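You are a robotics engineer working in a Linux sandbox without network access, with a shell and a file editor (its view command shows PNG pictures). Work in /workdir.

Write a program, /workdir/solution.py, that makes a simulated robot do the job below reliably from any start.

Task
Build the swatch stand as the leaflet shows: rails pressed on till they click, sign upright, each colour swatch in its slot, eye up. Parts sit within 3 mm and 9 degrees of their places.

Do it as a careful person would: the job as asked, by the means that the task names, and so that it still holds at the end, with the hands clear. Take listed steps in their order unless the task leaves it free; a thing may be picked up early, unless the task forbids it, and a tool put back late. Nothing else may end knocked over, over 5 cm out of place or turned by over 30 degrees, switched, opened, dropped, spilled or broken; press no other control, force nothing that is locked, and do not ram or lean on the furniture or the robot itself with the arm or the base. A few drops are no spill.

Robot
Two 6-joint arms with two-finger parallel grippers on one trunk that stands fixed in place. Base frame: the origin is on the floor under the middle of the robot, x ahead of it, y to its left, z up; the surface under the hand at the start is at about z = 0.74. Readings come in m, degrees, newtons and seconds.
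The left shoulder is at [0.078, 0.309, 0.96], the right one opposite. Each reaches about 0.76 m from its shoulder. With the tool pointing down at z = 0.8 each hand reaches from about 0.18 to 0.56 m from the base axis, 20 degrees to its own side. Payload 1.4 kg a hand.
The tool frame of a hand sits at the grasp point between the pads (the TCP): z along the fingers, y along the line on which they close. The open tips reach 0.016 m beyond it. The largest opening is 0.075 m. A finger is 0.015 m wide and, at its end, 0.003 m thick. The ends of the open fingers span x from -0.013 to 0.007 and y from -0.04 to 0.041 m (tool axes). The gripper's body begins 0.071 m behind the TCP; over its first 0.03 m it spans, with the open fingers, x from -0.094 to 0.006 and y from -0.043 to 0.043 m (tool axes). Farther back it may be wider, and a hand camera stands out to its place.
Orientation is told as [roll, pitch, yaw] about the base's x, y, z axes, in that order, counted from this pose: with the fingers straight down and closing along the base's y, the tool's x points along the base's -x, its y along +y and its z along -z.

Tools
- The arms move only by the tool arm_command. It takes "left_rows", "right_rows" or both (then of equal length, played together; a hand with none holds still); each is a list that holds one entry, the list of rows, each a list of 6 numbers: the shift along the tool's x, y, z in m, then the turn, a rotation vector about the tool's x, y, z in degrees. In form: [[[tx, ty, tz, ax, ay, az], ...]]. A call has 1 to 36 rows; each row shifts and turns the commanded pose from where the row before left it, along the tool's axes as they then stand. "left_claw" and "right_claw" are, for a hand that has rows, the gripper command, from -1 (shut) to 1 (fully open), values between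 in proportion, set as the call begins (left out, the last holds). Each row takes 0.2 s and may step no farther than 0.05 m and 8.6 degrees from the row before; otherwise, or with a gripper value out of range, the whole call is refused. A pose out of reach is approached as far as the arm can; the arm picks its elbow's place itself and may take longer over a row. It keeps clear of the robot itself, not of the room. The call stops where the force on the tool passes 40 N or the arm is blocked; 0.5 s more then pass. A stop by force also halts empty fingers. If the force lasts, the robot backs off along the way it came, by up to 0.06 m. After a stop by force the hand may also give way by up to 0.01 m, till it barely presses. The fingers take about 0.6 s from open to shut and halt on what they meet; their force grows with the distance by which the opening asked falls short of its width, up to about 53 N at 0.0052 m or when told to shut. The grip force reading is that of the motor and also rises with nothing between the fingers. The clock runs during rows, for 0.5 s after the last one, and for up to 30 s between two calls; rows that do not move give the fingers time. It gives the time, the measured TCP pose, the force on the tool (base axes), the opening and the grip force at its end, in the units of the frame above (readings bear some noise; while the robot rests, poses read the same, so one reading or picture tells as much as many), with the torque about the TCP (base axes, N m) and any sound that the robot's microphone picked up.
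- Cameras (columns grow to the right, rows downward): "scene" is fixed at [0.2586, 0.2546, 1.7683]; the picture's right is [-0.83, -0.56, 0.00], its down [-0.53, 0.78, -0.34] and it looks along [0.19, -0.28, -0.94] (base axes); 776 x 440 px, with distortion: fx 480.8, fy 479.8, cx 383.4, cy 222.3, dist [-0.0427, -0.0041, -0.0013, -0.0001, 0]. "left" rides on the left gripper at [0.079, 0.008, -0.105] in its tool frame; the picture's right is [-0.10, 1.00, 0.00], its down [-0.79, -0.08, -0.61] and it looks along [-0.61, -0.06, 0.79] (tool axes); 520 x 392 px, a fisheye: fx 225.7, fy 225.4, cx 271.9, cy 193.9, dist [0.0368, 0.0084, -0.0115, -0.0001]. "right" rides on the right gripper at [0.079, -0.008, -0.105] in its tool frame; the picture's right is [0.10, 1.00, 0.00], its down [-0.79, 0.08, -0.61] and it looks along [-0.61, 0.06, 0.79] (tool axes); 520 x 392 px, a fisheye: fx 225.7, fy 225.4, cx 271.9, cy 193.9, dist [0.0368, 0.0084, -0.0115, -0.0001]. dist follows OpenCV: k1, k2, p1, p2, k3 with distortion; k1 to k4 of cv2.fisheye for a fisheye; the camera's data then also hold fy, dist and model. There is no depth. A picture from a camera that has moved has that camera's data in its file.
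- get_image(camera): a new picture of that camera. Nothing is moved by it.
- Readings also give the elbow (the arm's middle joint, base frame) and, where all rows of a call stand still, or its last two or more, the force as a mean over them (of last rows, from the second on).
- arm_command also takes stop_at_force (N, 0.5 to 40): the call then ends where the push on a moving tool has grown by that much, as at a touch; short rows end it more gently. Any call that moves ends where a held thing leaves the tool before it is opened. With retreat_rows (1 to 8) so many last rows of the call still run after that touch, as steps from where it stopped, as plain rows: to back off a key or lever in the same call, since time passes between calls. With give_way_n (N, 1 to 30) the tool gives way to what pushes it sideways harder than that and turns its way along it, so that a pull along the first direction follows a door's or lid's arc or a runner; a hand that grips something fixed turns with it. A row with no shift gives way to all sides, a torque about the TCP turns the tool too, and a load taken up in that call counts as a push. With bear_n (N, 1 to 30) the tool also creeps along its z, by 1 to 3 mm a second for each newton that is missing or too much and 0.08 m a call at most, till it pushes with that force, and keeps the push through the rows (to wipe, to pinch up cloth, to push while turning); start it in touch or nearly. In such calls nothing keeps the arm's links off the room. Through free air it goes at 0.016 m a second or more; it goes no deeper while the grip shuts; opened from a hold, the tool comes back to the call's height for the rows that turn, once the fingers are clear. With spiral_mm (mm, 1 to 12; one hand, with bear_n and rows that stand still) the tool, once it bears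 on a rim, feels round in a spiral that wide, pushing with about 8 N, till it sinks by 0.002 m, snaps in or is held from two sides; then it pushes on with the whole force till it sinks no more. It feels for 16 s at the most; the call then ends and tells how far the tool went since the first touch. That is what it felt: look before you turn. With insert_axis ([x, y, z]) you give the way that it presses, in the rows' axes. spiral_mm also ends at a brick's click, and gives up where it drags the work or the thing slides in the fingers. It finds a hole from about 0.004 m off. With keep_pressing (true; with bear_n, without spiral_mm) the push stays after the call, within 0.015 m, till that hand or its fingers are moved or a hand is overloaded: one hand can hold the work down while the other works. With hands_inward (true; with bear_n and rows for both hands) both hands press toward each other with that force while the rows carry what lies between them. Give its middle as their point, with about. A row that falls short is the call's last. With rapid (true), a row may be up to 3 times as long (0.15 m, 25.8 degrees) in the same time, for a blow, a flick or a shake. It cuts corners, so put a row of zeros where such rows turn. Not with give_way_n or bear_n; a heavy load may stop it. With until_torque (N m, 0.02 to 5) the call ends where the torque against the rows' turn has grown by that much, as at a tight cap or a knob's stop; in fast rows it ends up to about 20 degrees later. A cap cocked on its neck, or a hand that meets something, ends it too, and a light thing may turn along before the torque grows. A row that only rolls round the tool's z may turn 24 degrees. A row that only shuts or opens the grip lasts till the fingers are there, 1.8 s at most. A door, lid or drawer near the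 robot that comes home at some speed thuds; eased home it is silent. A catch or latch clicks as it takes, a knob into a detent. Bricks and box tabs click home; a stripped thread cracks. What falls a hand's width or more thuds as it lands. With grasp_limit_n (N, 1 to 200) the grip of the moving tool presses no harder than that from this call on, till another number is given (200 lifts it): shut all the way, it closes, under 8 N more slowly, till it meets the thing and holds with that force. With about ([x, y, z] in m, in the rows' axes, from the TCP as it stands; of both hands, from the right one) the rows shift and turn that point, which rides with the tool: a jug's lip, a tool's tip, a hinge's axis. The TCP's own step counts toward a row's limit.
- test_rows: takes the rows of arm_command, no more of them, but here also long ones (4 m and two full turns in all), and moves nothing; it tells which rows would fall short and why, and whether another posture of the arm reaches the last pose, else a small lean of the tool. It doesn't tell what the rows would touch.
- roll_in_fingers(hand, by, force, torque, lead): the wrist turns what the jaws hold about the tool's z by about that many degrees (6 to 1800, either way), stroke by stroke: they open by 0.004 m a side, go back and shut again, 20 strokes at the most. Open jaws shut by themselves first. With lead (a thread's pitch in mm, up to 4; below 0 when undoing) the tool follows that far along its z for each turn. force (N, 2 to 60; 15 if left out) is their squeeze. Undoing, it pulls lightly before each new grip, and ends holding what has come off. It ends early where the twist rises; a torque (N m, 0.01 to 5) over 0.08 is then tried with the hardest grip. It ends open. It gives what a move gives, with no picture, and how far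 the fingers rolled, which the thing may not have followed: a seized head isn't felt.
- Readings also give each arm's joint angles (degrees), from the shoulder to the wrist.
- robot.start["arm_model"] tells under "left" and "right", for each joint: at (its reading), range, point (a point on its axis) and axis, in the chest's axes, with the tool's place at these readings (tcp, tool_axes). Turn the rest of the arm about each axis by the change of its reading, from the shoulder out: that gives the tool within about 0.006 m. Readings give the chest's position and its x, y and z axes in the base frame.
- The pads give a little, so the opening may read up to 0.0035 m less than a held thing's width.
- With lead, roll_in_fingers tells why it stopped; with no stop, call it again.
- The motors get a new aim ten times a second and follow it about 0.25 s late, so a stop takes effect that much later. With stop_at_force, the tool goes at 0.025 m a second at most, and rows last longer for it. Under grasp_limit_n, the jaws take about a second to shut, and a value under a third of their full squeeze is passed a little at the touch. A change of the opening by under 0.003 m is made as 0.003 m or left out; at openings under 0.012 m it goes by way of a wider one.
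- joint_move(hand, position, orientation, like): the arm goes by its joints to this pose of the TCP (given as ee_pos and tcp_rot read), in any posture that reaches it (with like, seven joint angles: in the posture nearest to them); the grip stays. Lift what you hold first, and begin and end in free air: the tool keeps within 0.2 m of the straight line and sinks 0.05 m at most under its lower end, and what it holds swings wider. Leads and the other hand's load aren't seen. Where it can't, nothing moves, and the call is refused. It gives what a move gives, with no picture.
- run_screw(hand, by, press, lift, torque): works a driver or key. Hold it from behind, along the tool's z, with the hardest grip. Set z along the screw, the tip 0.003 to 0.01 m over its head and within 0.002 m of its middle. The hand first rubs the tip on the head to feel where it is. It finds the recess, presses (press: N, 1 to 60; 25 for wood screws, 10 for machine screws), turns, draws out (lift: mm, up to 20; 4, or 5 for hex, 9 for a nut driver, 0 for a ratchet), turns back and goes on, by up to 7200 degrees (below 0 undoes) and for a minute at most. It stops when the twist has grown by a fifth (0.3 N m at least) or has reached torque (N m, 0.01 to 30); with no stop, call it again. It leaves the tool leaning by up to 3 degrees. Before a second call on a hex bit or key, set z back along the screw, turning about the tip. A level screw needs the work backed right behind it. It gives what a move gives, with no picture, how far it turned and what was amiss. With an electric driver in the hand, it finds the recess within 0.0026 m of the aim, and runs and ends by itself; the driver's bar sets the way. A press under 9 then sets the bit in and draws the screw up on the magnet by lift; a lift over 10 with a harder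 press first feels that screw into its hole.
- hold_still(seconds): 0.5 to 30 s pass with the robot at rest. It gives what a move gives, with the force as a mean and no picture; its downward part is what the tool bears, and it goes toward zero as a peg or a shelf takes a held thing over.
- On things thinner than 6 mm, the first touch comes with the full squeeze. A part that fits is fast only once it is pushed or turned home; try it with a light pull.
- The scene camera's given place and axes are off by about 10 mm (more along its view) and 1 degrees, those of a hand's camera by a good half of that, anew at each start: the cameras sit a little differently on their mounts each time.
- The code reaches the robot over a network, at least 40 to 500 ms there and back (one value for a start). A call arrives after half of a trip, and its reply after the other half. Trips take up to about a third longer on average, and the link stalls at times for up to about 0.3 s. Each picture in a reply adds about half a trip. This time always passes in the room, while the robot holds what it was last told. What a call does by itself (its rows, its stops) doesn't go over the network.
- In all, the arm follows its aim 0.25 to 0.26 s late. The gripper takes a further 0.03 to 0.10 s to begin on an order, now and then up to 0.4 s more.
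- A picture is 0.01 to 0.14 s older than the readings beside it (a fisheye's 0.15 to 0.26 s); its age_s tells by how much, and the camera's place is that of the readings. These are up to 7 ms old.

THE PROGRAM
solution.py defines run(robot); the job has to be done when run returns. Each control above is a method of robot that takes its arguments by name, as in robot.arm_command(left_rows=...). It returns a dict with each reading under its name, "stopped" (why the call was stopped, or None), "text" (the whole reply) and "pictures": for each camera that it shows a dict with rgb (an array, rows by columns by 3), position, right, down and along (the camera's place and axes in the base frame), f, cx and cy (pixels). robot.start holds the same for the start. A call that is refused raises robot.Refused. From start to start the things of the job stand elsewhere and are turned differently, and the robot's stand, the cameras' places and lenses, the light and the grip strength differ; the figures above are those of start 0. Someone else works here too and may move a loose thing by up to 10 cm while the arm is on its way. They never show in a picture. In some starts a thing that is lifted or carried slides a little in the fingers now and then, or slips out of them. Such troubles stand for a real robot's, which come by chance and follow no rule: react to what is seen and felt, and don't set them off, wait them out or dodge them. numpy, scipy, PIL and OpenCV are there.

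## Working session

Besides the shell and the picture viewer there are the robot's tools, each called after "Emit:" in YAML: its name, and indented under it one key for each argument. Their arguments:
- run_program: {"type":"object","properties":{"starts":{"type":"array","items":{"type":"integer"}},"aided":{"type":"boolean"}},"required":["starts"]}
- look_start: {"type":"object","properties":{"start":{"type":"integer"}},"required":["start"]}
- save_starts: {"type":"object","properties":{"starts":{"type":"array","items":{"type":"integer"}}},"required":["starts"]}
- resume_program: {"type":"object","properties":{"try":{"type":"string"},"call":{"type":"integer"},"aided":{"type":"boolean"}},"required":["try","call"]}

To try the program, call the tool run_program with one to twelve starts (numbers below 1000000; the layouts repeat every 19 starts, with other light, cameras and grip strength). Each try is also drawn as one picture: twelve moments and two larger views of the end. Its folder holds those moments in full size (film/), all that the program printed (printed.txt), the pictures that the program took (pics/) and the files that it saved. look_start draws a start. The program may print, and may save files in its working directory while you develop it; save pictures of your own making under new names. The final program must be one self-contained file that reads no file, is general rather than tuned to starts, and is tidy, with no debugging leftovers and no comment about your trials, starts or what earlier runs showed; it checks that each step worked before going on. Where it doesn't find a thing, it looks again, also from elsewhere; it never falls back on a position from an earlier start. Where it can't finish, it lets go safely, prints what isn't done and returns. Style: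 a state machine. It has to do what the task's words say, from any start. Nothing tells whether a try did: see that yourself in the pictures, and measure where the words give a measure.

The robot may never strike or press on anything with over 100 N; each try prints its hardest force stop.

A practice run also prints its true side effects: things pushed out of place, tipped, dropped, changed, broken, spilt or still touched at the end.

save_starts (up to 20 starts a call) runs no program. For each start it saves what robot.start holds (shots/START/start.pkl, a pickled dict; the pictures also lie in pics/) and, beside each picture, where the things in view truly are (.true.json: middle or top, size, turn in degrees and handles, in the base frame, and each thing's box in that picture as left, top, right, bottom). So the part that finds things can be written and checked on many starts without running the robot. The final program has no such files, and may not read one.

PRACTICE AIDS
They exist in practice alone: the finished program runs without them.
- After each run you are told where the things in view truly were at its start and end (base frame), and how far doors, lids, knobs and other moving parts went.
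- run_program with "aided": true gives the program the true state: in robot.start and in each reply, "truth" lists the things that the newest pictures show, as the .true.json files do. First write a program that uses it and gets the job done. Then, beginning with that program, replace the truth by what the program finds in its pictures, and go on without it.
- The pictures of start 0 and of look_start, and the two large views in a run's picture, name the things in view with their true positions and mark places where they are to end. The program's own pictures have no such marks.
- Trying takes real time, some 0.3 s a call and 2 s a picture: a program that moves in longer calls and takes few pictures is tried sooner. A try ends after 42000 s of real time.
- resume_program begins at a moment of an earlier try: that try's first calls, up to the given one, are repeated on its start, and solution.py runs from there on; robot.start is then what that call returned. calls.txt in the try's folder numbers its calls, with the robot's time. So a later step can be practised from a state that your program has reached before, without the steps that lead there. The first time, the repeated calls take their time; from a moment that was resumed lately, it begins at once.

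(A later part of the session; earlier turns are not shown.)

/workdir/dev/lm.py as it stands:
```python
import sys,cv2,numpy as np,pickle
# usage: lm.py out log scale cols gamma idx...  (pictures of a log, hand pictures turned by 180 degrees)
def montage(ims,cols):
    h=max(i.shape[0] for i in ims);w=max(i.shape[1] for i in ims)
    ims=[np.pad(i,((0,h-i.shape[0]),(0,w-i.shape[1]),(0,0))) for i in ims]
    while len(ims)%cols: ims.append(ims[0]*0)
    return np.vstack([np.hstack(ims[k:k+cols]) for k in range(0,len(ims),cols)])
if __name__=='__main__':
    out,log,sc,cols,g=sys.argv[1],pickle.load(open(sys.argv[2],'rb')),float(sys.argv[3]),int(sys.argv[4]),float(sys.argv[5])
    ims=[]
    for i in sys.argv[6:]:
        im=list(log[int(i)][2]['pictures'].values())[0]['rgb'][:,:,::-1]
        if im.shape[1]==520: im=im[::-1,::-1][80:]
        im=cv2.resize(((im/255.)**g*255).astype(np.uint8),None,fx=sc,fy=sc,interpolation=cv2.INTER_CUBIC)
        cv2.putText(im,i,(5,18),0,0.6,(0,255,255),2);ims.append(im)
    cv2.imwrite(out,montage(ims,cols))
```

```bash
cd /workdir; cat runs/038_start251/say.txt | cut -c1-220 | head -150; cat dev/pv.py | head -40
```

```text
== 0 calibrate t 0.0 cpu 0.32
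   1 l to [310. 330. 900.] err [ 0.1  1.5 -1.4] [ 0.1 -0.   0. ] F [2. 0. 0.] op 75.0
   2 l play  [310.  331.5 898.6] F [2.4, -0.4, 0.5] op 75.0  
   see 3 left 0.74 OK 128 d [0. 0. 0.] [0. 0. 0.]
   4 l play  [309.9 330.6 898.8] F [1.1, -0.5, 0.4] op 30.5  
   see 5 left 0.7 OK 128 d [0. 0. 0.] [0. 0. 0.]
   6 r to [ 310. -330.  900.] err [-0.5  0.9 -0.3] [ 0.1 -0.2  0.1] F [-1. -1.  0.] op 75.0
   7 r play  [ 309.5 -329.1  899.7] F [0.2, 0.0, 0.7] op 75.0  
   see 8 right 0.82 OK 128 d [0. 0. 0.] [0. 0. 0.]
   9 r play  [ 309.1 -328.5  898.5] F [1.1, -0.6, 1.4] op 29.7  
   see 10 right 0.79 OK 128 d [0. 0. 0.] [0. 0. 0.]
== 10 find_trays t 11.3 cpu 0.52
   11 l to [430. 300. 970.] err [-1.   0.1  0.8] [0.1 0.2 0.1] F [-2.  1.  0.] op 74.7
   hunt 12 tray 1.43 [584.5 378.3 740. ] -0.2 up [0. 0. 1.]
  # ['grey ', 'blue ', 'purpl', 'yello', 'teal ', 'orang'] [[105.0, 102.0, 96.0], [50.0, 69.0, 116.0], [71.0, 47.0, 89.0], [158.0, 123.0, 29.0], [44.0, 109.0, 100.0], [152.0, 74.0, 31.0]]
   see 12 tray+ 0.92 OK 578 d [-0. -0.  0.] [-0.  0. -0.]
   13 l to [539.6 388.5 890. ] err [ 0.2 -0.6  0.7] [ 0.1 -0.1  0.3] F [-4. -1. -0.] op 74.7
   see 14 tray+ 0.87 OK 554 d [0.7 0.9 0.7] [ 0.3 -0.   0.1]
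   15 l to [540.2 367.9 890. ] err [ 0.9 -2.1  2.5] [-0.5 -0.1 -0.6] F [2. 0. 1.] op 74.7
   see 16 tray+ 0.83 OK 535 d [ 0.2  1.1 -0.1] [-0.1 -0.1 -0. ]
  # ['grey ', 'blue ', 'purpl', 'yello', 'teal ', 'orang'] [[105.0, 102.0, 96.0], [50.0, 68.0, 116.0], [78.0, 51.0, 98.0], [150.0, 117.0, 28.0], [40.0, 99.0, 91.0], [152.0, 74.0, 31.0]]
   17 l to [330. 340. 930.] err [-1.5  1.3 -2.1] [0.1 0.3 0.3] F [ 1.  0. -0.] op 74.7
   18 r to [ 430. -300.  970.] err [-3.3 -0.4 -0.2] [-0.2  0.5 -0.1] F [-2. -1. -2.] op 75.0
   hunt 19 tray 1.38 [ 569.6 -203.1  740. ] 1.01 up [ 0. -0.  1.]
  # ['grey ', 'blue ', 'purpl', 'yello', 'teal ', 'orang', 'red s', 'brown', 'green', 'black', 'white', 'pink '] [[134.0, 42.0, 35.0], [106.0, 73.0, 50.0], [56.0, 106.0, 59.0], [54.0, 50.0, 44.0], [139.0, 131.0, 118.0], 
   see 19 tray+ 0.94 OK 552 d [ 0.1  0.  -0.1] [ 0. -0.  0.]
   20 r to [ 524.  -194.1  890. ] err [2.9 1.6 0.2] [ 0.2 -0.1  0.1] F [-3. -1. -1.] op 75.0
   see 21 tray+ 0.89 OK 441 d [2.5 0.3 0.1] [ 0.5 -0.  -0.1]
   22 r to [ 526.4 -215.9  890. ] err [-0.6 -2.5 -2.4] [-0.2  0.3 -0.7] F [ 1.  0. -1.] op 75.0
   see 23 tray+ 0.85 OK 493 d [0.9 1.7 0.7] [-0.  -0.3 -0. ]
  # ['grey ', 'blue ', 'purpl', 'yello', 'teal ', 'orang', 'red s', 'brown', 'green', 'black', 'white', 'pink '] [[141.0, 45.0, 37.0], [106.0, 73.0, 50.0], [55.0, 106.0, 58.0], [47.0, 43.0, 38.0], [143.0, 135.0, 121.0], 
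   24 r to [ 330. -340.  930.] err [ 2.4 -0.9  0.8] [ 0.1 -0.5  0.2] F [ 2. -0. -0.] op 75.0
== 24 find_parts t 55.3 cpu 4.56
  # sign [np.float64(0.17898926883935928), np.float64(2.2764682173728943)]
   hunt 24 low rail 0.88 [618.7 378.3 744.1] -90.23 up [-0.  0.  1.]
   hunt 24 low rail 0.58 [613.8 379.5 755. ] -90.02 up [ 1. -0. -0.]
   hunt 24 low rail 0.56 [625.8 379.7 755.2] -89.8 up [-1. -0.  0.]
   hunt 24 low rail 0.33 [ 610.9 -211.3  744.4] -102.67 up [ 0. -0.  1.]
   hunt 24 low rail 0.63 [ 599.1 -208.5  755. ] -102.88 up [ 1.  -0.2  0. ]
   hunt 24 low rail 0.62 [ 615.  -215.6  755. ] -103.2 up [-1.   0.2 -0. ]
   hunt 24 middle rail 0.64 [680.5 378.  744.5] -89.78 up [-0. -0.  1.]
   hunt 24 middle rail 0.63 [735.6 382.2 754.4] -90.33 up [ 1. -0. -0.]
   hunt 24 middle rail 0.4 [642.6 379.3 754.7] -90.08 up [-1.  0.  0.]
   hunt 24 middle rail 0.34 [ 606.4 -209.9  744.4] -102.94 up [0. 0. 1.]
   hunt 24 middle rail 0.9 [ 598.5 -212.   755. ] -103.19 up [ 1.  -0.2  0. ]
   hunt 24 middle rail 0.84 [ 629.4 -216.9  755. ] -102.95 up [-1.   0.2 -0. ]
   hunt 24 high rail 0.88 [679.3 379.1 744.1] -90.07 up [-0.  0.  1.]
   hunt 24 high rail 0.47 [670.5 379.  755. ] -90.07 up [ 1. -0. -0.]
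   hunt 24 high rail 0.36 [658.5 378.4 754.6] -90.19 up [-1.  0. -0.]
   hunt 24 high rail 0.35 [ 603.4 -212.3  743.6] -103.13 up [-0.  0.  1.]
   hunt 24 high rail 0.67 [ 599.3 -208.9  755. ] -102.86 up [ 1.  -0.2  0. ]
   hunt 24 high rail 0.66 [ 646.2 -220.3  755. ] -102.93 up [-1.   0.2 -0. ]
  # [(502, 'l', [619.0, 378.0, 744.0]), (137, 'l', [614.0, 380.0, 755.0]), (132, 'l', [626.0, 380.0, 755.0]), (29, 'l', [611.0, -211.0, 744.0]), (174, 'l', [599.0, -208.0, 755.0]), (170, 'l', [615.0, -216.0, 755.0]), (31
   hunt 24 low rail 0.87 [618.6 379.4 744.1] -90.12 up [-0.  0.  1.]
   hunt 24 high rail 0.88 [679.1 379.3 744. ] -90.16 up [0. 0. 1.]
   hunt 24 middle rail 0.9 [ 598.4 -210.8  755. ] -103.06 up [ 1.  -0.2  0. ]
== 24 read_leaflet t 55.3 cpu 42.74
== 24 find_plinth t 55.3 cpu 42.75
   25 l to [460.  157.2 950. ] err [ 2.4 -2.6  1.5] [-0.4 -0.3  0. ] F [-2.  1. -1.] op 74.7
   see 26 tray+ 0.87 OK 152 d [-1.2 -2.1 -1.7] [-0.3  0.2 -0.1]
   hunt 26 plinth 0.84 [564.1  88.1 740.1] 68.18 up [0. 0. 1.]
   27 l to [330. 340. 930.] err [-1.9  0.7  0.1] [ 0.2 -0.  -0.1] F [ 1.  1. -0.] op 74.7
   28 r to [460.   17.2 950. ] err [-1.5  0.9  0.7] [-0.  -0.   0.1] F [-1. -1.  0.] op 75.0
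   see 29 tray+ 0.84 OK 347 d [-0.4  1.8 -0.8] [ 0.3 -0.  -0. ]
   see 29 plinth 0.97 OK 426 d [3.7 3.9 0.4] [0.1 0.  0.8]
   30 r to [ 330. -340.  930.] err [0.4 2.5 0.7] [ 0.1 -0.6  0.3] F [0. 0. 0.] op 75.0
== 30 search t 105.5 cpu 45.34
== 30 draw_plinth t 105.5 cpu 45.34
  # room 13.8 -247.17 111.0
  # plan plinth left 51 51 [ 2.  78.5 30.7] [-0.3  0.  -0.9] [335.  35.]
   31 l to [494.9 122.8 856. ] err [-2.2 -1.5  0.3] [-0.1  0.2 -0.1] F [-3.  1.  0.] op 39.8
   see 32 plinth 0.86 OK 400 d [-0.5 -0.7  1.1] [ 0.  -0.1  0. ]
   33 l to [494.  123.6 796. ] err [-0.1 -0.2 -1.4] [ 0.2 -0.1 -0.4] F [-2.  0.  1.] op 39.8
   see 34 plinth 0.77 OK 386 d [0.4 0.2 0.5] [-0. -0.  0.]
   35 l to [494.2 123.4 771.1] err [-0.1 -0.5  1.5] [-0.1  0.2  0.3] F [-1.  0.  1.] op 39.8
   see 36 plinth 0.76 OK 359 d [0.1 0.5 0.4] [ 0.   0.1 -0.2]
   37 l to [494.7 122.9 771.1] err [ 0.2  1.2 -1.5] [ 0.  -0.2  0.1] F [-0.  0. -0.] op 39.8
   38 l to [494.7 122.9 771.1] err [ 0.9 -0.2 -0.2] [ 0.1 -0.1 -0.2] F [-2. -0.  0.] op 39.8
   39 l play  [494.8 122.4 771.1] F [3.1, 0.3, -0.6] op 17.7  
   42 l to [333.5 -43.5 771.6] err [-7.8 24.7 -0.5] [ 4.7  2.8 -1.3] F [-0.  6.  4.] op 17.7
   43 l play  [329.8 -27.8 771.8] F [-0.1, 3.2, 2.4] op 40.0  
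   44 l to [329.8 -27.8 831.8] err [-1.3  0.7 -3.6] [ 0.3 -0.1  0.1] F [ 1. -2. -0.] op 39.8
   see 45 plinth 0.79 OK 378 d [0.1 0.2 1. ] [-0.6  0.2 -1. ]
   46 l to [330. 340. 930.] err [ 1.  -0.6  0.6] [-0.2 -0.3  0.2] F [ 2.  0. -1.] op 39.8
== 46 draw_plinth t 152.2 cpu 47.46
  # room 13.76 -6.45 2.19
  # plan plinth left 4 4 [ 2.  78.5 30.7] [-0.3  0.  -0.9] [335.  35.]
   47 l to [323.1 -13.9 856. ] err [0.9 0.3 1.4] [-0.3  0.1 -0.1] F [ 2.  0. -1.] op 39.8
   see 48 plinth 0.91 OK 403 d [ 0.5 -1.4  0.2] [-0.3  0.2 -0.2]
   49 l to [323.8 -13.9 796.1] err [-0.7 -1.7  2. ] [-0.3 -0.1  0.1] F [ 1. -0.  1.] op 39.8
   see 50 plinth 0.91 OK 382 d [-0.4 -0.7  0.5] [-0.2 -0.   0.2]
   51 l to [323.5 -14.  771.2] err [ 0.2  0.6 -0.6] [-0.4 -0.2  0.2] F [-1. -1.  0.] op 39.8
   see 52 plinth 0.93 OK 345 d [-0.7 -0.6  0.5] [-0.3  0.   0. ]
   53 l to [323.  -14.1 771.3] err [-0.8  1.2 -1. ] [ 0.3  0.3 -0.3] F [-1.  1.  0.] op 39.8
   54 l to [323.  -14.1 771.3] err [ 1.  -1.   0.7] [-0.1 -0.  -0.2] F [ 0.  0. -2.] op 39.8
   55 l play  [324.2 -15.3 772. ] F [0.6, 0.9, 0.0] op 17.7  
   56 l to [334.3 -43.5 772.4] err [-8.7 17.5  0.2] [3.4 2.4 0.4] F [-2.  6.  3.] op 17.7
   57 l play  [331.9 -34.5 772.4] F [-0.7, 4.5, 1.6] op 39.8  
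   58 l to [331.9 -34.5 832.4] err [-1.4  1.8 -0.1] [0.  0.  0.2] F [ 0.  0. -0.] op 39.8
   see 59 plinth 0.81 OK 372 d [1.2 0.6 1.1] [-0.4  0.1 -0.4]
   60 l to [330. 340. 930.] err [ 2.5 -0.3  1.9] [-0.3 -0.3 -0.1] F [ 2. -1.  0.] op 39.8
== 60 draw_plinth t 182.0 cpu 48.72
  # room 13.75 1.88 0.16
== 60 next_part t 182.0 cpu 49.08
== 60 pick t 182.0 cpu 49.08
  # grasp low rail 12.58 left 32.0 [  0.    9.  180.   20.   -8.    2.5  14.9]
   61 l to [601.4 381.2 823. ] err [-1.1  3.4  2.4] [-0.2 -0.1  0.4] F [-2.  0.  0.] op 31.8
   see 62 tray+ 0.82 OK 648 d [-0.7  0.6 -0.3] [0.3 0.1 0.1]
   see 62 low rail 0.84 OK 334 d [ 0.8 -0.8 -0. ] [ 0.  -0.  -0.1]
   63 l to [614.6 381.7 788.4] err [ 1.4 -1.1 -0.1] [-0.1 -0.3 -0.2] F [-4. -0. -0.] op 31.8
   see 64 tray+ 0.93 OK 534 d [-0.4 -0.9 -0.4] [ 0.1  0.1 -0. ]
   see 64 low rail 0.83 OK 342 d [ 0.2 -0.1  0.1] [ 0. -0.  0.]
   65 l to [618.1 381.7 763.6] err [-1.1  0.   1.5] [ 0.3 -0.2 -0.2] F [-0. -0.  1.] op 31.8
   see 66 tray+ 0.92 OK 449 d [-0.7 -0.  -0.1] [ 0.1  0.1 -0. ]
   see 66 low rail 0.82 OK 334 d [0.1 0.  0.1] [ 0. -0.  0.]
   67 l to [617.8 381.8 763.6] err [ 0.8 -1.2 -2.1] [0.  0.4 0.3] F [-5.  0.  1.] op 31.8
   68 l to [617.8 381.8 763.6] err [-2.  -1.4 -1.6] [0.  0.3 0.1] F [ 5. -0. -1.] op 31.8
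   69 l play  [616.2 380.5 762.2] F [3.2, -0.5, -0.5] op 21.3  
   70 l to [616.2 380.5 780.2] err [-2.4 -0.1 -2.3] [-0.   0.6  0. ] F [-12.  -2.  -1.] op 21.0
   71 l to [600.4 378.2 827.2] err [-2.7  1.6 -3.2] [-0.1  0.9  0.1] F [-11.  -1.  -1.] op 21.0
== 71 next_part t 207.7 cpu 52.36
== 71 carry t 207.7 cpu 52.36
   72 l to [322.2 119.1 835.5] err [-1.5 -0.6  1.9] [-0.1 -0.1 -0.1] F [ 2.  1. -0.] op 21.0
   see 73 plinth 0.89 OK 487 d [ 0.7 -0.3 -0.4] [-0.   0.2 -0. ]
   see 73 low rail 0.91 OK 220 d [0.1 0.1 1.9] [-0.4 -0.4 -0.1]
   75 l to [323.3 118.8 793.6] err [ 1.1  0.6 -1.9] [ 0.2  0.2 -0. ] F [ 0. -1. -0.] op 21.0
   see 76 plinth 0.89 OK 460 d [-0.6  0.4 -0.4] [ 0.   0.1 -0. ]
   see 76 low rail 0.89 OK 219 d [-0.1 -0.   0. ] [-0.  0. -0.]
== 76 insert t 217.4 cpu 52.84
   77 l to [323.3 118.9 782.5] err [-0.3  1.  -0.6] [ 0.2  0.3 -0.1] F [1. 0. 0.] op 21.0
   see 78 plinth 0.89 OK 448 d [-0.7  0.1 -0. ] [-0.   0.1 -0.1]
   see 78 low rail 0.89 OK 219 d [-0. -0.  0.] [-0.  0. -0.]
  # off [-0.2 -0.9 12.1 -0.2 -0.2  0. ]
   79 l to [323.3 118.8 769.9] err [-1.  -0.3  0.9] [-0.1  0.   0.1] F [ 0. -0.  3.] op 21.0
  # in [ 1.   0.4  0.9  0.1 -0.   0.1]
== 79 feel t 223.8 cpu 53.04
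== 79 press t 223.8 cpu 53.04
   80 l play  [321.8 117.5 769.5] F [3.8, 0.6, 0.5] op 21.0  ['heard: snap']
== 80 release t 227.2 cpu 53.05
  # pressed [ 1.7  1.4 -0.5  0.2 -0.6 -0.3]
   81 l to [321.8 117.5 769.5] err [ 0.1 -0.  -0. ] [-0.2 -0.1 -0.1] F [-1.  2.  1.] op 21.0
  # let go [ 1.6  1.5 -0.5  0.3 -0.5 -0.3]
   82 l play  [322.8 117.1 769.6] F [0.1, 0.8, 0.0] op 36.0  
   83 l to [322.8 117.1 814.6] err [ 2.1 -1.9  1. ] [-0.4 -0.4  0. ] F [ 0.  1. -2.] op 36.0
== 83 check t 232.7 cpu 53.07
== 83 next_part t 232.7 cpu 53.07
== 83 read_part t 232.7 cpu 53.07
   84 l to [330. 340. 930.] err [-0.7  1.7  1.3] [-0.1 -0.3  0.1] F [ 1. -1. -1.] op 36.0
   85 r to [ 599.9 -210.4  832. ] err [ 1.2 -1.9  0.1] [0.2 0.  0.1] F [-4. -1.  1.] op 75.0
   see 86 tray+ 0.88 OK 840 d [-0.7  0.1 -0.1] [-0.  -0.  -0.1]
"""pv.py run scale cols idx... : logged pictures with fit marks, turned by 180 degrees -> v/a.png ; idx may be n, n:x0,y0,x1,y1 ; -n = no marks"""
import sys,pickle,cv2,numpy as np,glob,os
from lm import montage
def recs(p):
    out=[]
    if os.path.exists(p):
      with open(p,'rb') as f:
        while 1:
            try: out.append(pickle.load(f))
            except EOFError: break
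    return out
def folder(r): return sorted(glob.glob(f'/workdir/runs/{r}'))[-1]
def pics(d):
    return {n:{c:{**p,'rgb':p['rgb']} for c,p in r['pictures'].items()} for n,_,_,r in recs(d+'/calls.pk') if 'pictures' in r}
if __name__=='__main__':
    os.system('rm -f /workdir/v/a.png');sc,cols=float(sys.argv[2]),int(sys.argv[3]);ims=[];crop=(40,20,480,280);d=None;auto=0
    for a in [sys.argv[1]]+sys.argv[4:]:
        if 'start' in a: d=folder(a);P=pics(d);M=recs(d+'/marks.pk');continue
        if a[0]=='c': auto=int(a[1:]);continue
        if ',' in a: auto=0;crop=tuple(map(int,a.split(',')));continue
        n=min(P,key=lambda k:abs(k-abs(int(a))));p=list(P[n].values())[0];im=cv2.imdecode(p['rgb'],1)[:,:,::-1]
        im=cv2.resize(((im/255.)**.85*255).astype(np.uint8),None,fx=sc,fy=sc,interpolation=cv2.INTER_CUBIC);t=str(n)
        for k,tag,q,px,ag in {m[1]:m for m in sorted((m for m in M if m[0]==n),key=lambda m:m[2])}.values():
            if k==n and a[0]!='-':
                t+=f' {tag[:8]} {q:.2f}'
                for u,g in zip(px,ag): cv2.circle(im,tuple(((u+.5)*sc*16-8).astype(int)),int(6+3*sc),(0,255,0) if g>.4 else (0,0,255),-1,cv2.LINE_AA,4)
        if auto:
            c=np.clip([m[3] for m in M if m[0]==n and len(m[3])][-1].mean(0).astype(int),auto,(520-auto,392-auto));crop=(*(c-auto),*(c+auto))
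        x0,y0,x1,y1=[int(c*sc) for c in crop];im=np.ascontiguousarray(im[y0:y1,x0:x1][::-1,::-1]);cv2.putText(im,t,(5,16),0,.5,(0,255,255),1);ims.append(im)
    cv2.imwrite('/workdir/v/a.png',montage(ims,cols))
```

```bash
cd /workdir; cat runs/038_start251/say.txt | cut -c1-200 | sed -n 150,290p
```

```text
   see 86 tray+ 0.88 OK 840 d [-0.7  0.1 -0.1] [-0.  -0.  -0.1]
   see 86 middle rail 0.94 OK 284 d [ 1.1 -0.1  0. ] [-0.  -0.   0.1]
   see 87 middle rail 0.96 OK 282 d [-0.  -0.1 -0. ] [ 0. -0.  0.]
  # turn True [(np.float32(188.75082), False)]
== 87 pick t 242.1 cpu 53.55
  # grasp middle rail 7.8 right 42.0 [ 55.   17.4   0.  -10.    0.    2.9   9.9]
   88 r to [ 588.1 -273.4  821.9] err [ 0.  -0.6 -0.9] [ 0.2  0.2 -0.4] F [3. 0. 1.] op 42.0
   see 89 tray+ 0.94 OK 1161 d [ 0.7  0.2 -0.2] [-0.1  0.  -0.1]
   see 89 middle rail 0.82 OK 79 d [ 0.4 -0.  -0.3] [ 0. -0. -0.]
   90 r to [ 601.4 -272.5  786.6] err [ 0.3  0.2 -0.6] [-0.3  0.4  0. ] F [-3.  1.  2.] op 42.0
   see 91 tray+ 0.92 OK 1065 d [-0.3  0.  -0.4] [-0.   0.1 -0. ]
   see 91 middle rail 0.23 OK 163 d [-0.5  0.7  0.7] [-0.1 -0.3 -0. ]
   see 91 middle rail 0.23 OK 163 d [-0.8 -0.2  0.3] [ 0.  -0.1 -0. ]
   see 91 middle rail 0.89 OK 136 d [ 5.9 29.5  2. ] [ 1.6 -0.7  0.1]
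  # track arm 83.02 136
   hunt 91 middle rail 0.83 [ 605.  -180.4  755.2] -102.93 up [ 1.  -0.2  0. ]
   92 r to [ 601.3 -272.3  786.7] err [ 3.  26.2  0.1] [ 1.4 -0.6  0.3] F [-3. -1. -0.] op 42.0
   93 r to [ 601.4 -272.3  761.7] err [-1.4  2.6 -2.2] [0.2 0.1 0.1] F [-3.  0. -0.] op 42.0
   see 94 tray+ 0.91 OK 813 d [ 0.2 -1.2 -0.1] [-0.2 -0.  -0.1]
   see 94 middle rail 0.68 OK 128 d [-0.6  0.7  0.5] [-0.2 -0.2 -0. ]
   see 94 middle rail 0.68 OK 129 d [-0.8  0.2  0.3] [ 0.  -0.1 -0.1]
   95 r to [ 600.4 -272.1  762.4] err [ 1.  -0.3  0.3] [-0.2  0.1 -0.4] F [ 3. -0. -1.] op 42.0
   96 r play  [ 601.1 -272.7  763. ] F [3.6, 0.0, -0.4] op 31.8  
   97 r to [ 601.1 -272.7  781. ] err [-3.9 -1.4 -6.3] [ 0.   0.9 -0.1] F [-12.   3.  -1.] op 31.8
   98 r to [ 589.1 -273.3  828. ] err [-4.3 -1.9 -8.4] [-0.5  1.2  0.3] F [ 3. -0. -1.] op 31.8
== 98 next_part t 269.5 cpu 56.85
== 98 hand_over t 269.5 cpu 56.85
   !! unreachable [ 556.4 -130.8  865.2] (array([  7.1,  69.7,  29.1,  77.3,  25.2, -63.5]), np.float64(-0.3629138999402812))
   !! unreachable [ 550.7 -116.7  870.2] (array([  8.4,  70.1,  27.7,  77.9,  27.1, -59.7]), np.float64(-1.1666977271343058))
   !! unreachable [ 544.8 -102.9  875.2] (array([  9.7,  70.5,  26.3,  78.5,  28.9, -55.8]), np.float64(-1.8942923709145134))
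   !! unreachable [538.4 -89.6 880.1] (array([ 11.1,  70.9,  24.9,  79.1,  30.7, -51.9]), np.float64(-2.5455894150226186))
   !! unreachable [531.8 -76.6 884.9] (array([ 12.4,  71.3,  23.5,  79.7,  32.5, -48.1]), np.float64(-3.1204918128624968))
   !! unreachable [524.9 -63.9 889.6] (array([ 13.7,  71.8,  22.1,  80.2,  34.3, -44.2]), np.float64(-3.618913901679207))
   !! unreachable [517.8 -51.6 894.2] (array([ 15. ,  72.2,  20.7,  80.8,  36.2, -40.3]), np.float64(-4.040781415079209))
   !! unreachable [510.4 -39.7 898.7] (array([ 16.4,  72.6,  19.4,  81.4,  38. , -36.5]), np.float64(-4.386031493884502))
   !! unreachable [502.7 -28.  903.2] (array([ 17.7,  73. ,  18. ,  82. ,  39.8, -32.6]), np.float64(-4.654612695321134))
   !! unreachable [494.9 -16.7 907.5] (array([ 19. ,  73.4,  16.6,  82.6,  41.6, -28.7]), np.float64(-4.846485000541293))
   !! unreachable [486.9  -5.6 911.8] (array([ 20.3,  73.9,  15.2,  83.2,  43.4, -24.9]), np.float64(-4.961619820472606))
   !! unreachable [480.8   6.1 916.6] (array([ 21.6,  74.3,  13.8,  83.8,  45.2, -21. ]), np.float64(-7.369795976151295))
   99 r to [480.8   6.1 916.6] err [-3.7 -2.8 -5.4] [-0.2 -0.9  0.4] F [-0.  0. -2.] op 31.8
   see 100 plinth+ 0.86 OK 244 d [1.1 2.2 2.4] [0.2 0.2 0.1]
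   see 100 middle rail 0.31 FAIL 99 d [0. 0. 0.] [0. 0. 0.]
   see 100 middle rail 0.32 FAIL 99 d [0. 0. 0.] [0. 0. 0.]
   see 100 middle rail 0.33 FAIL 99 d [0. 0. 0.] [0. 0. 0.]
   101 l to [404.7  64.7 959.3] err [-3.5 -1.2 -1.6] [0.2 0.5 0.1] F [-1.  0. -0.] op 42.0
   see 102 middle rail 0.51 OK 221 d [ 7.6  4.1 -2.4] [-0.4 -2.5 -3.3]
   see 102 middle rail 0.61 OK 127 d [ 2.2  4.6 -2.8] [ 0.6 -3.1 -2.7]
  # turn None [(np.float32(107.35394), False), (np.float32(57.27121), True)]
   103 l to [410.6  67.7 956.4] err [ 1.6 -0.4  0.2] [ 0.1 -0.3  0.4] F [-2.  0.  0.] op 42.0
   see 104 plinth+ 0.93 OK 211 d [-3.7 -0.8 -0.2] [-0.1  0.5 -0. ]
   see 104 middle rail 0.65 OK 207 d [ 5.1  2.6 -0.4] [-0.  -0.6  0.1]
   see 104 middle rail 0.67 OK 207 d [ 5.4  2.2 -0.7] [-0.  -0.5  0.1]
   see 104 middle rail 0.69 OK 211 d [ 5.4  2.2 -0.7] [-0.  -0.5  0. ]
   105 l to [414.3  37.1 925.1] err [ 1.1 -1.1  0.4] [0.2 0.1 0.3] F [0. 1. 1.] op 42.0
   see 106 plinth+ 0.95 OK 205 d [-1.7 -0.  -0.1] [-0.   0.3  0.1]
   see 106 middle rail 0.43 OK 217 d [ 0.8 -0.4 -0.4] [ 0.  -0.1  0.4]
   see 106 middle rail 0.39 FAIL 215 d [0. 0. 0.] [0. 0. 0.]
   see 106 middle rail 0.39 FAIL 215 d [0. 0. 0.] [0. 0. 0.]
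   107 l to [414.7  18.8 907.7] err [-0.5  0.6 -1.5] [-0.1  0.2 -0.2] F [1. 0. 1.] op 42.0
   see 108 plinth+ 0.95 OK 222 d [-1.3 -0.3 -0.2] [-0.1  0.2  0. ]
   see 108 middle rail 0.33 FAIL 222 d [0. 0. 0.] [0. 0. 0.]
   see 108 middle rail 0.32 FAIL 222 d [0. 0. 0.] [0. 0. 0.]
   see 108 middle rail 0.38 FAIL 222 d [0. 0. 0.] [0. 0. 0.]
   109 l to [414.6  18.9 908.1] err [ 0.1 -0.  -0.5] [0.  0.2 0.1] F [-1. -0. -1.] op 42.0
   110 l play  [415.   18.5 908.2] F [-0.7, 0.5, -0.8] op 21.3  
   111 r play  [477.5   3.  910.5] F [2.9, 0.3, -0.6] op 55.8  
   !! unreachable [483.9 -24.6 938.7] (array([ 18.6,  71.5,  13.8,  89.3,  44.9, -16.1]), np.float64(-9.831334108790657))
   !! unreachable [492.  -59.1 974. ] (array([ 14.7,  68. ,  13.8,  96.7,  45.2, -10.6]), np.float64(-24.81892411167837))
   112 r to [492.  -59.1 974. ] err [-16.8  -1.5  -2.8] [ 1.3 -1.7 -0.2] F [-1.  1. -0.] op 55.8
   113 r to [ 330. -340.  930.] err [-0.3 -0.1  0.2] [ 0.4 -0.2 -0.1] F [2. 0. 1.] op 55.8
   see 114 plinth+ 0.95 OK 222 d [-0.2 -0.2  0.3] [-0.1  0.   0.1]
   see 114 middle rail 0.33 FAIL 236 d [0. 0. 0.] [0. 0. 0.]
   see 114 middle rail 0.32 FAIL 236 d [0. 0. 0.] [0. 0. 0.]
   see 114 middle rail 0.32 FAIL 236 d [0. 0. 0.] [0. 0. 0.]
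== 114 next_part t 305.4 cpu 59.64
== 114 carry t 305.4 cpu 59.64
   115 l to [318.   71.5 842.9] err [-1.7  1.1 -3.5] [0.2 0.4 0.4] F [ 2. -2. -0.] op 21.3
   see 116 plinth+ 0.92 OK 772 d [-1.  -1.3  0.2] [-0.2  0.1 -0. ]
   see 116 middle rail 0.33 FAIL 236 d [0. 0. 0.] [0. 0. 0.]
   see 116 middle rail 0.32 FAIL 236 d [0. 0. 0.] [0. 0. 0.]
   see 116 middle rail 0.33 FAIL 236 d [0. 0. 0.] [0. 0. 0.]
   118 l to [317.5  71.4 802.9] err [ 0.5 -1.8 -0.3] [ 0.1  0.1 -0.2] F [ 0. -1.  0.] op 21.3
   see 119 plinth+ 0.91 OK 826 d [-0.8 -0.9  0. ] [-0.1  0.1 -0. ]
   see 119 middle rail 0.31 FAIL 235 d [0. 0. 0.] [0. 0. 0.]
   see 119 middle rail 0.3 FAIL 235 d [0. 0. 0.] [0. 0. 0.]
   see 119 middle rail 0.29 FAIL 235 d [0. 0. 0.] [0. 0. 0.]
  # TROUBLE the middle rail is not to be seen in the fingers
== 119 back_off t 314.5 cpu 60.89
   120 l to [318.3  70.3 852.6] err [-1.3 -0.3 -1.6] [-0.   0.3 -0.6] F [-0. -0.  0.] op 21.3
   121 l to [330. 340. 930.] err [0.7 0.2 1.7] [ 0.1 -0.4  0.1] F [ 0. -0. -2.] op 21.3
== 121 search t 322.9 cpu 60.93
== 121 draw_plinth t 322.9 cpu 60.94
  # room 13.85 0.17 0.12
  # plan plinth right 3 3 [  2.  -62.   31.6] [-0.3  0.  -0.9] [335.  35.]
   122 r to [324.7 119.6 856.7] err [-1.1  1.3  4.8] [ 0.7  0.  -0.1] F [-2. -4. -0.] op 43.7
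   see 123 plinth+ 0.91 OK 668 d [0.3 3.2 2. ] [0.5 0.1 0.2]
   124 r to [324.7 119.9 796.8] err [1.3 2.6 5.2] [ 0.8 -0.2 -0.2] F [-0.  1.  1.] op 43.7
   see 125 plinth+ 0.89 OK 720 d [0.1 1.8 1.6] [ 0.5  0.1 -0.1]
   126 r to [324.8 120.1 796.9] err [-0.1  0.2 -1. ] [0.2 0.1 0.1] F [-0. -0.  0.] op 43.7
   127 r to [324.7 120.1 771.9] err [ 0.9 -0.3 -0.3] [-0.1 -0.1 -0. ] F [-1. -1.  2.] op 43.7
   see 128 plinth+ 0.88 OK 706 d [0.3 1.3 1.5] [ 0.4 -0.  -0. ]
   129 r to [324.7 120.2 772. ] err [-0.   0.6 -1.4] [-0.1  0.3 -0.1] F [-1. -1. -1.] op 43.7
   130 r to [324.7 120.2 772. ] err [ 0.9 -0.5 -1.2] [ 0.1 -0.  -0.2] F [ 1.  3. -1.] op 43.7
   131 r play  [325.5 120.7 770.9] F [-0.2, 0.6, -0.4] op 21.0  
   132 r to [333.8  97.  771.5] err [-4.1 11.9  2.9] [ 2.2 -0.1  0.6] F [ 0.  5. -2.] op 21.0
   133 r play  [329.6 109.2 774.3] F [1.2, 2.7, -0.7] op 44.0  
   134 r to [329.6 109.2 834.3] err [ 1.  -0.7 -0.6] [0.1 0.  0.2] F [ 1. -1. -0.] op 44.0
   see 135 plinth+ 0.92 OK 680 d [-2.8  2.   1.7] [0.3 0.2 0.3]
   136 r to [ 330. -340.  930.] err [-3.5  1.6  1.2] [0.1 0.3 0.1] F [ 1.  0. -0.] op 44.0
== 136 draw_plinth t 356.1 cpu 62.42
  # room 13.75 6.29 0.76
== 136 next_part t 356.1 cpu 62.76
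== 136 carry t 356.1 cpu 62.76
   137 l to [319.7  62.7 842.9] err [-1.4  0.5 -1.9] [ 0.1  0.4 -0.3] F [-2.  1. -1.] op 21.3
   see 138 plinth+ 0.92 OK 773 d [ 0.5 -3.5  0.2] [-0.3  0.1 -0.1]
   see 138 middle rail 0.32 FAIL 234 d [0. 0. 0.] [0. 0. 0.]
   see 138 middle rail 0.32 FAIL 234 d [0. 0. 0.] [0. 0. 0.]
   see 138 middle rail 0.32 FAIL 234 d [0. 0. 0.] [0. 0. 0.]
   140 l to [320.2  61.3 802.9] err [-1.1 -1.6  0.9] [-0.3 -0.2  0.2] F [ 0.  1. -1.] op 21.3
   see 141 plinth+ 0.9 OK 821 d [ 0.  -1.3  0.4] [-0.2  0.   0. ]
   see 141 middle rail 0.3 FAIL 234 d [0. 0. 0.] [0. 0. 0.]
   see 141 middle rail 0.3 FAIL 234 d [0. 0. 0.] [0. 0. 0.]
   see 141 middle rail 0.31 FAIL 234 d [0. 0. 0.] [0. 0. 0.]
  # TROUBLE the middle rail is not to be seen in the fingers
== 141 back_off t 365.1 cpu 63.99
   142 l to [319.1  60.6 853.5] err [-0.1 -0.2 -0.3] [-0.  0.  0.] F [ 0. -1. -3.] op 21.3
   143 l to [330. 340. 930.] err [-0.   0.4  1.7] [ 0.3 -0.7  0.2] F [ 1. -0. -2.] op 21.3
== 143 search t 373.7 cpu 64.03
== 143 draw_plinth t 373.7 cpu 64.03
  # room 13.61 7.04 0.7
== 143 next_part t 373.7 cpu 64.34
== 143 carry t 373.7 cpu 64.34
   144 l to [320.2  61.1 842.9] err [-0.3 -0.3 -1.1] [ 0.4  0.4 -0.3] F [ 0.  1. -0.] op 21.3
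   see 145 plinth+ 0.94 OK 767 d [-0.1 -1.5 -0.2] [-0.2  0.  -0.1]
   see 145 middle rail 0.33 FAIL 234 d [0. 0. 0.] [0. 0. 0.]
   see 145 middle rail 0.34 FAIL 234 d [0. 0. 0.] [0. 0. 0.]
   see 145 middle rail 0.35 FAIL 234 d [0. 0. 0.] [0. 0. 0.]
   147 l to [320.1  61.1 802.9] err [-0.2 -1.2 -0.2] [-0.2 -0.  -0.2] F [-0.  0.  0.] op 21.3
   see 148 plinth+ 0.9 OK 861 d [-0.1 -0.1  0.3] [-0.1  0.   0. ]
   see 148 middle rail 0.34 FAIL 234 d [0. 0. 0.] [0. 0. 0.]
   see 148 middle rail 0.36 FAIL 234 d [0. 0. 0.] [0. 0. 0.]
```

View /workdir/v/a.png

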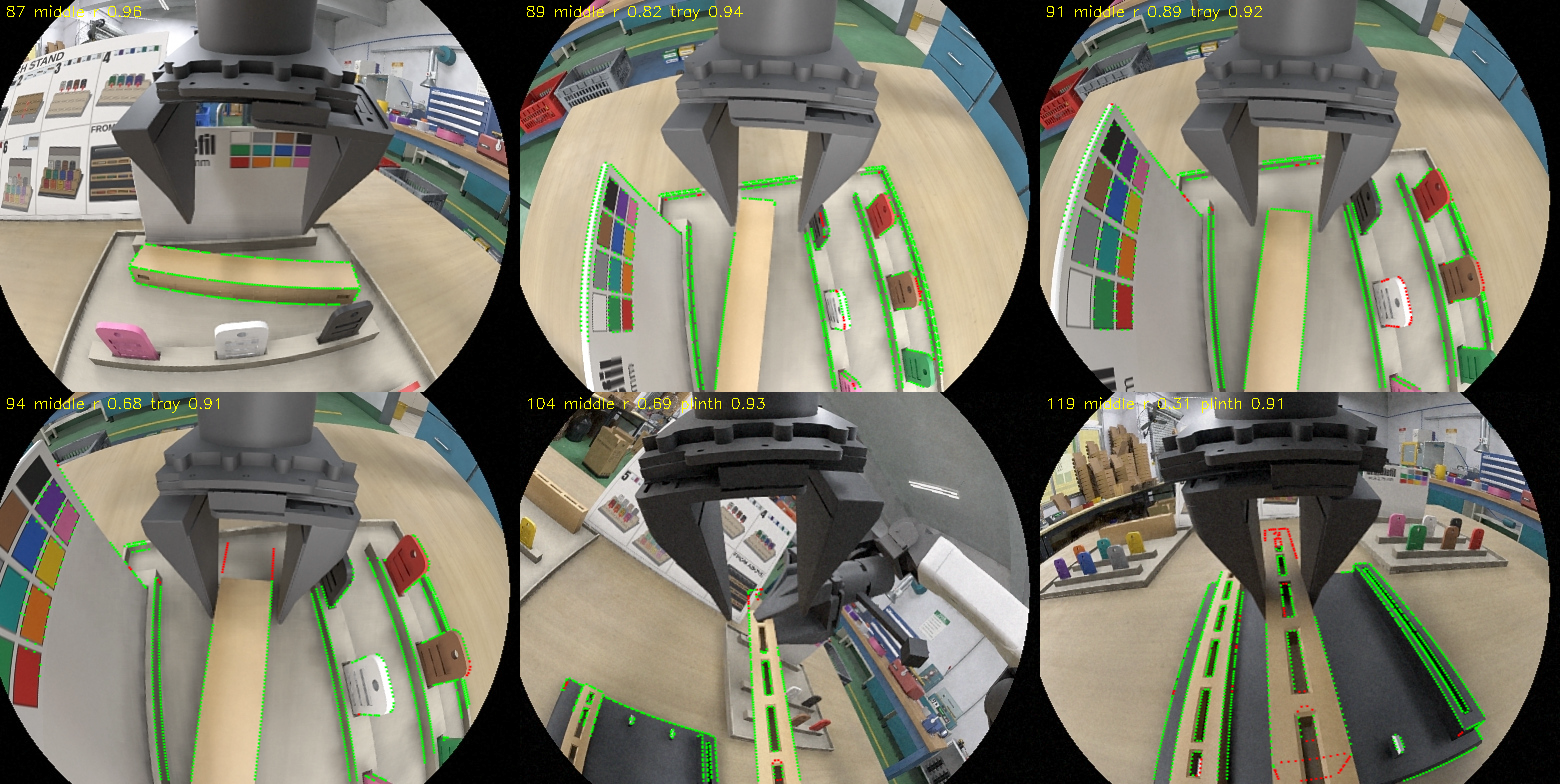

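```bash
cd /workdir; grep -n "draw_plinth" runs/038_start235/say.txt | head -3; cat runs/038_start235/say.txt | cut -c1-200 | sed -n 66,110p; sed -n 1,60p runs/038_start235/calls.txt | tail -28 | cut -c1-250; cat dev/rp.py
```

```text
67:== 30 draw_plinth t 115.9 cpu 47.23
91:== 43 draw_plinth t 153.3 cpu 50.49
== 30 search t 115.9 cpu 47.23
== 30 draw_plinth t 115.9 cpu 47.23
  # room 25.64 -118.27 77.11
  # plan plinth right 10 40 [93.6 76.7 31.2] [-0.6  0.1 -0.8] [345.  -5.]
   31 r to [594.  -73.  856.2] err [-0.8  0.7  0.8] [ 0.3 -0.1  0. ] F [-4. -2. -0.] op 39.8
   see 32 tray+ 0.86 OK 344 d [-0.2 -0.1 -0.8] [0.  0.1 0.1]
   see 32 plinth 0.87 OK 495 d [ 0.5 -0.   0.2] [ 0.  -0.1  0. ]
   33 r to [594.1 -73.2 796.2] err [ 0.3  1.1 -1.1] [ 0.2 -0.2  0. ] F [ 0. -0.  2.] op 39.8
   see 34 tray+ 0.62 OK 412 d [-0.1 -0.7  1.2] [-0.2 -0.1  0. ]
   see 34 plinth 0.88 OK 384 d [-0.1  0.1  0.1] [ 0.1 -0.  -0.1]
   35 r to [593.5 -73.1 771.2] err [ 0.4 -1.5  2.5] [-0.2 -0.  -0. ] F [ 0. -0.  0.] op 39.8
   see 36 tray+ 0.52 FAIL 408 d [0. 0. 0.] [0. 0. 0.]
   see 36 plinth 0.84 OK 284 d [ 0.2 -0.1  0. ] [ 0.   0.1 -0.1]
   37 r to [593.5 -73.1 771.1] err [-0.1 -0.   0.6] [ 0.  -0.1  0.1] F [-0. -1.  1.] op 39.8
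   38 r play  [593.5 -72.7 771.6] F [0.3, -0.5, 0.9] op 18.7  
   39 r play  [522.3 -73.5 769.4] F [1.0, 0.6, -0.1] op 0.0 stopped in row 10 (right hand): the held thing left the tool; the commanded pose is now the measured one ['stopped in row 10 (right hand): t
   39 r to [496.8 -69.  772.6] err [25.6 -4.5 -3.2] [-1.6 -0.7 -1.3] F [ 1.  1. -0.] op 0.0
   40 r play  [530.8 -72.8 772.6] F [1.6, 0.1, -1.6] op 25.4  
   41 r to [530.8 -72.8 832.6] err [-11.7  -6.4 -19.5] [-1.8  3.7 -0.7] F [ 1.  1. -4.] op 25.7
   see 42 tray+ 0.84 OK 475 d [1.5 1.1 1.4] [ 0.1 -0.3  0.1]
   see 42 plinth 0.1 OK 333 d [-22.9  23.7   1. ] [0.1 0.1 2.1]
   see 42 plinth 0.11 OK 297 d [-15.7  46.1   0.9] [ 0.2  0.2 -0.3]
   see 42 plinth 0.14 OK 259 d [35.8 22.5 27. ] [ 3.5 -2.5 -8.1]
  # track arm 68.86 259
   43 r to [ 330. -340.  930.] err [28.   2.6 20.3] [ 1.  -7.9 -3.4] F [ 2.  0. -0.] op 40.2
== 43 draw_plinth t 153.3 cpu 50.49
  # room 26.39 -73.25 71.09
  # plan plinth right 33 33 [ 5.6 78.5 29.7] [-0.6  0.  -0.8] [345.  -5.]
   44 r to [551.4  11.8 854.7] err [1.  2.3 4.6] [ 0.5 -0.7 -0. ] F [-2. -2.  0.] op 40.2
   see 45 plinth 0.0 FAIL 304 d [0. 0. 0.] [0. 0. 0.]
   see 45 plinth -0.0 FAIL 304 d [0. 0. 0.] [0. 0. 0.]
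   see 45 plinth 0.04 FAIL 304 d [0. 0. 0.] [0. 0. 0.]
  # TROUBLE the plinth is not where it was
== 45 back_off t 159.5 cpu 52.77
   46 r to [ 330. -340.  930.] err [ 2.3 -0.7  1.3] [-0.1 -0.1 -0.1] F [ 2. -1.  0.] op 40.2
== 46 search t 167.9 cpu 52.81
   47 l to [426.1  86.1 896.5] err [ 0.7 -1.3 -1. ] [-0.  -0.2 -0.2] F [-2.  2. -1.] op 74.9
   see 48 tray+ 0.9 OK 88 d [-0.4 -1.6 -0.5] [-0.2 -0.1  0.2]
   see 48 tray+ 0.18 FAIL 187 d [0. 0. 0.] [0. 0. 0.]
   49 l to [414.7  18.5 896.5] err [ 0.2  1.3 -1. ] [-0.   0.   0.5] F [-1.  1.  1.] op 74.9
   see 50 tray+ 0.94 OK 404 d [ 0.5 -1.8 -0.9] [-0.2 -0.  -0. ]
   see 50 tray+ 0.22 FAIL 579 d [0. 0. 0.] [0. 0. 0.]
   52 l to [490.4 110.1 896.5] err [-0.3 -0.9  0.8] [-0.2  0.1 -0.2] F [-1. -0.  0.] op 74.9
   see 53 tray+ 0.0 FAIL 0 d [0. 0. 0.] [0. 0. 0.]
   see 53 tray+ 0.27 FAIL 189 d [0. 0. 0.] [0. 0. 0.]
33 125.6 s arm_command
34 126.2 s get_image
35 129.4 s arm_command
36 130.0 s get_image
37 132.8 s arm_command
38 134.2 s arm_command
39 137.4 s arm_command
40 143.2 s arm_command
41 145.9 s arm_command
42 146.5 s get_image
43 153.3 s arm_command
44 159.5 s arm_command
45 160.2 s get_image
46 167.9 s arm_command
47 172.3 s arm_command
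48 172.8 s get_image
49 179.1 s arm_command
50 179.7 s get_image
51 188.3 s arm_command
52 190.3 s arm_command
53 190.8 s get_image
54 207.9 s arm_command
55 208.5 s get_image
56 214.6 s arm_command
57 215.2 s get_image
58 223.7 s arm_command
59 225.7 s arm_command
60 226.2 s get_image
"""replay helpers"""
from pv import *
sys.path.insert(0,'/workdir/src');from c_job import *
import devw;sys.modules['wrap']=devw
np.set_printoptions(precision=2,suppress=True,linewidth=200)
def ck(d,n=None):
    fs=sorted(glob.glob(d+'/ck_*'));fs=[f for f in fs if n is None or int(os.path.basename(f).split('_')[1])<=n];f=fs[-1]
    return pickle.load(open(f,'rb'))[0],int(os.path.basename(f).split('_')[1])
def picture(r,name): p=r['pictures'][name];return {**p,'rgb':cv2.imdecode(p['rgb'],1)}
def rebuild(s):
    """today's geometry on an old checkpoint"""
    B=Belief()
    for b in s.scene+s.unseen+[s.plinth,s.sign]: b.normals=getattr(b,'normals',np.eye(3));b.kind=getattr(b,'kind',b.name)
    for b,new in [(s.plinth,make_plinth(B)),(s.sign,make_sign(B))]+[(r,make_rail(B,k)) for k,r in s.rails.items()]+[(w,make_swatch(B)) for w in s.swatches]:
        if new.name=='swatch': new.colour[:]=b.colour[0]
        for a in('normals','low','high','colour','points','tangents','holes'): setattr(b,a,getattr(new,a))
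    if not hasattr(s,'stations'): s.stations=[Frame(s.belief) for _ in range(6)];s.left_out=[]
    for b in s.unseen: b.holes=np.zeros((0,6))
    for b in s.trays.values():
        new=make_tray(B)
        for p in TRAY_PLACES*(b in s.scene): new.hole(*p,STRIP_TOP,2.6,15.8,chamfer=0)
        if len(b.low)>len(new.low): new.box((SIGN_STRIP_X - 7, -95, TRAY_FLOOR), (SIGN_STRIP_X + 7, 95, STRIP_TOP), "tray")
        for a in('normals','low','high','colour','points','tangents','holes'): setattr(b,a,getattr(new,a))
def calls(d):
    if d not in CALLS: CALLS[d]={k:(nm,kw,r) for k,nm,kw,r in recs(d+'/calls.pk')}
    return CALLS[d]
def states(run,name):
    d=folder(run);fs=sorted(glob.glob(d+'/ck_*'),key=os.path.getmtime);N=[int(os.path.basename(f).split('_')[1]) for f in fs]+[10**6]
    return [(f,N[i],N[i+1]) for i,f in enumerate(fs) if f.endswith(name+'.pk')]
def yes(*a,**k): return True
class Rep:
    def get_image(s,camera): return {'pictures':{camera:picture(s.r,camera)}}
def replay(f,n0,n1):
    """job, and (n, arm) for each picture of the state; job.look(arm) then gives that picture"""
    s=pickle.load(open(f,'rb'))[0];rebuild(s);s.__class__=Job;s.robot=Rep();C=calls(os.path.dirname(f));s.play=yes
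    def gen():
        for k in range(n0+1,min(n1,max(C))+1):
            nm,kw,r=C[k]
            if nm!='get_image':
                for a in s.arms:a.read(r)
            elif not(k+2 in C and C[k+2][1]==kw and all(not any(x) for x in list(C[k+1][1].values())[0][0])):
                s.robot.r=r;yield k,[a for a in s.arms if a.name==kw['camera']][0]
    return s,gen()
def around(view,body,half=45,sc=5,text='',scene=None):
    c=np.clip(view.project(apply(body.T,(0,0,body.height/2))).astype(int),half,(520-half,392-half))
    return draw(view,[Marks.on_bodies(view,[body],scene or [body])],sc,(*(c-half),*(c+half)),text)
def quiet():
    for m in(devw.a_base,devw.b_rig,devw.c_job): m.fit=devw._fit;m.choose=devw._hunt
CALLS={}
def case(run,n):
    """job state just before picture n (earlier pictures since the checkpoint are skipped), and the view"""
    d=folder(run);s,n0=ck(d,n-1);rebuild(s)
    if d not in CALLS: CALLS[d]={k:(nm,kw,r) for k,nm,kw,r in recs(d+'/calls.pk')}
    for k in range(n0+1,n):
        nm,kw,r=CALLS[d][k]
        if nm!='get_image':
            for a in s.arms:a.read(r)
    nm,kw,r=CALLS[d][n];arm=[a for a in s.arms if a.name==kw['camera']][0]
    return s,arm,View(arm,picture(r,arm.name),s.scene)
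def draw(view,marks,sc=3,crop=(40,20,480,280),text=''):
    im=cv2.resize(view.rgb[:,:,::-1].astype(np.uint8),None,fx=sc,fy=sc,interpolation=cv2.INTER_CUBIC)
    for m in marks:
        for u,g in zip(m.pixels,m.agreement(m.pixels) if len(m) else []): cv2.circle(im,tuple(((u+.5)*sc*16-8).astype(int)),int(6+3*sc),(0,255,0) if g>.4 else (0,0,255),-1,cv2.LINE_AA,4)
    x0,y0,x1,y1=[int(c*sc) for c in crop];im=np.ascontiguousarray(im[y0:y1,x0:x1][::-1,::-1]);cv2.putText(im,text,(5,16),0,.5,(0,255,255),1);return im
```

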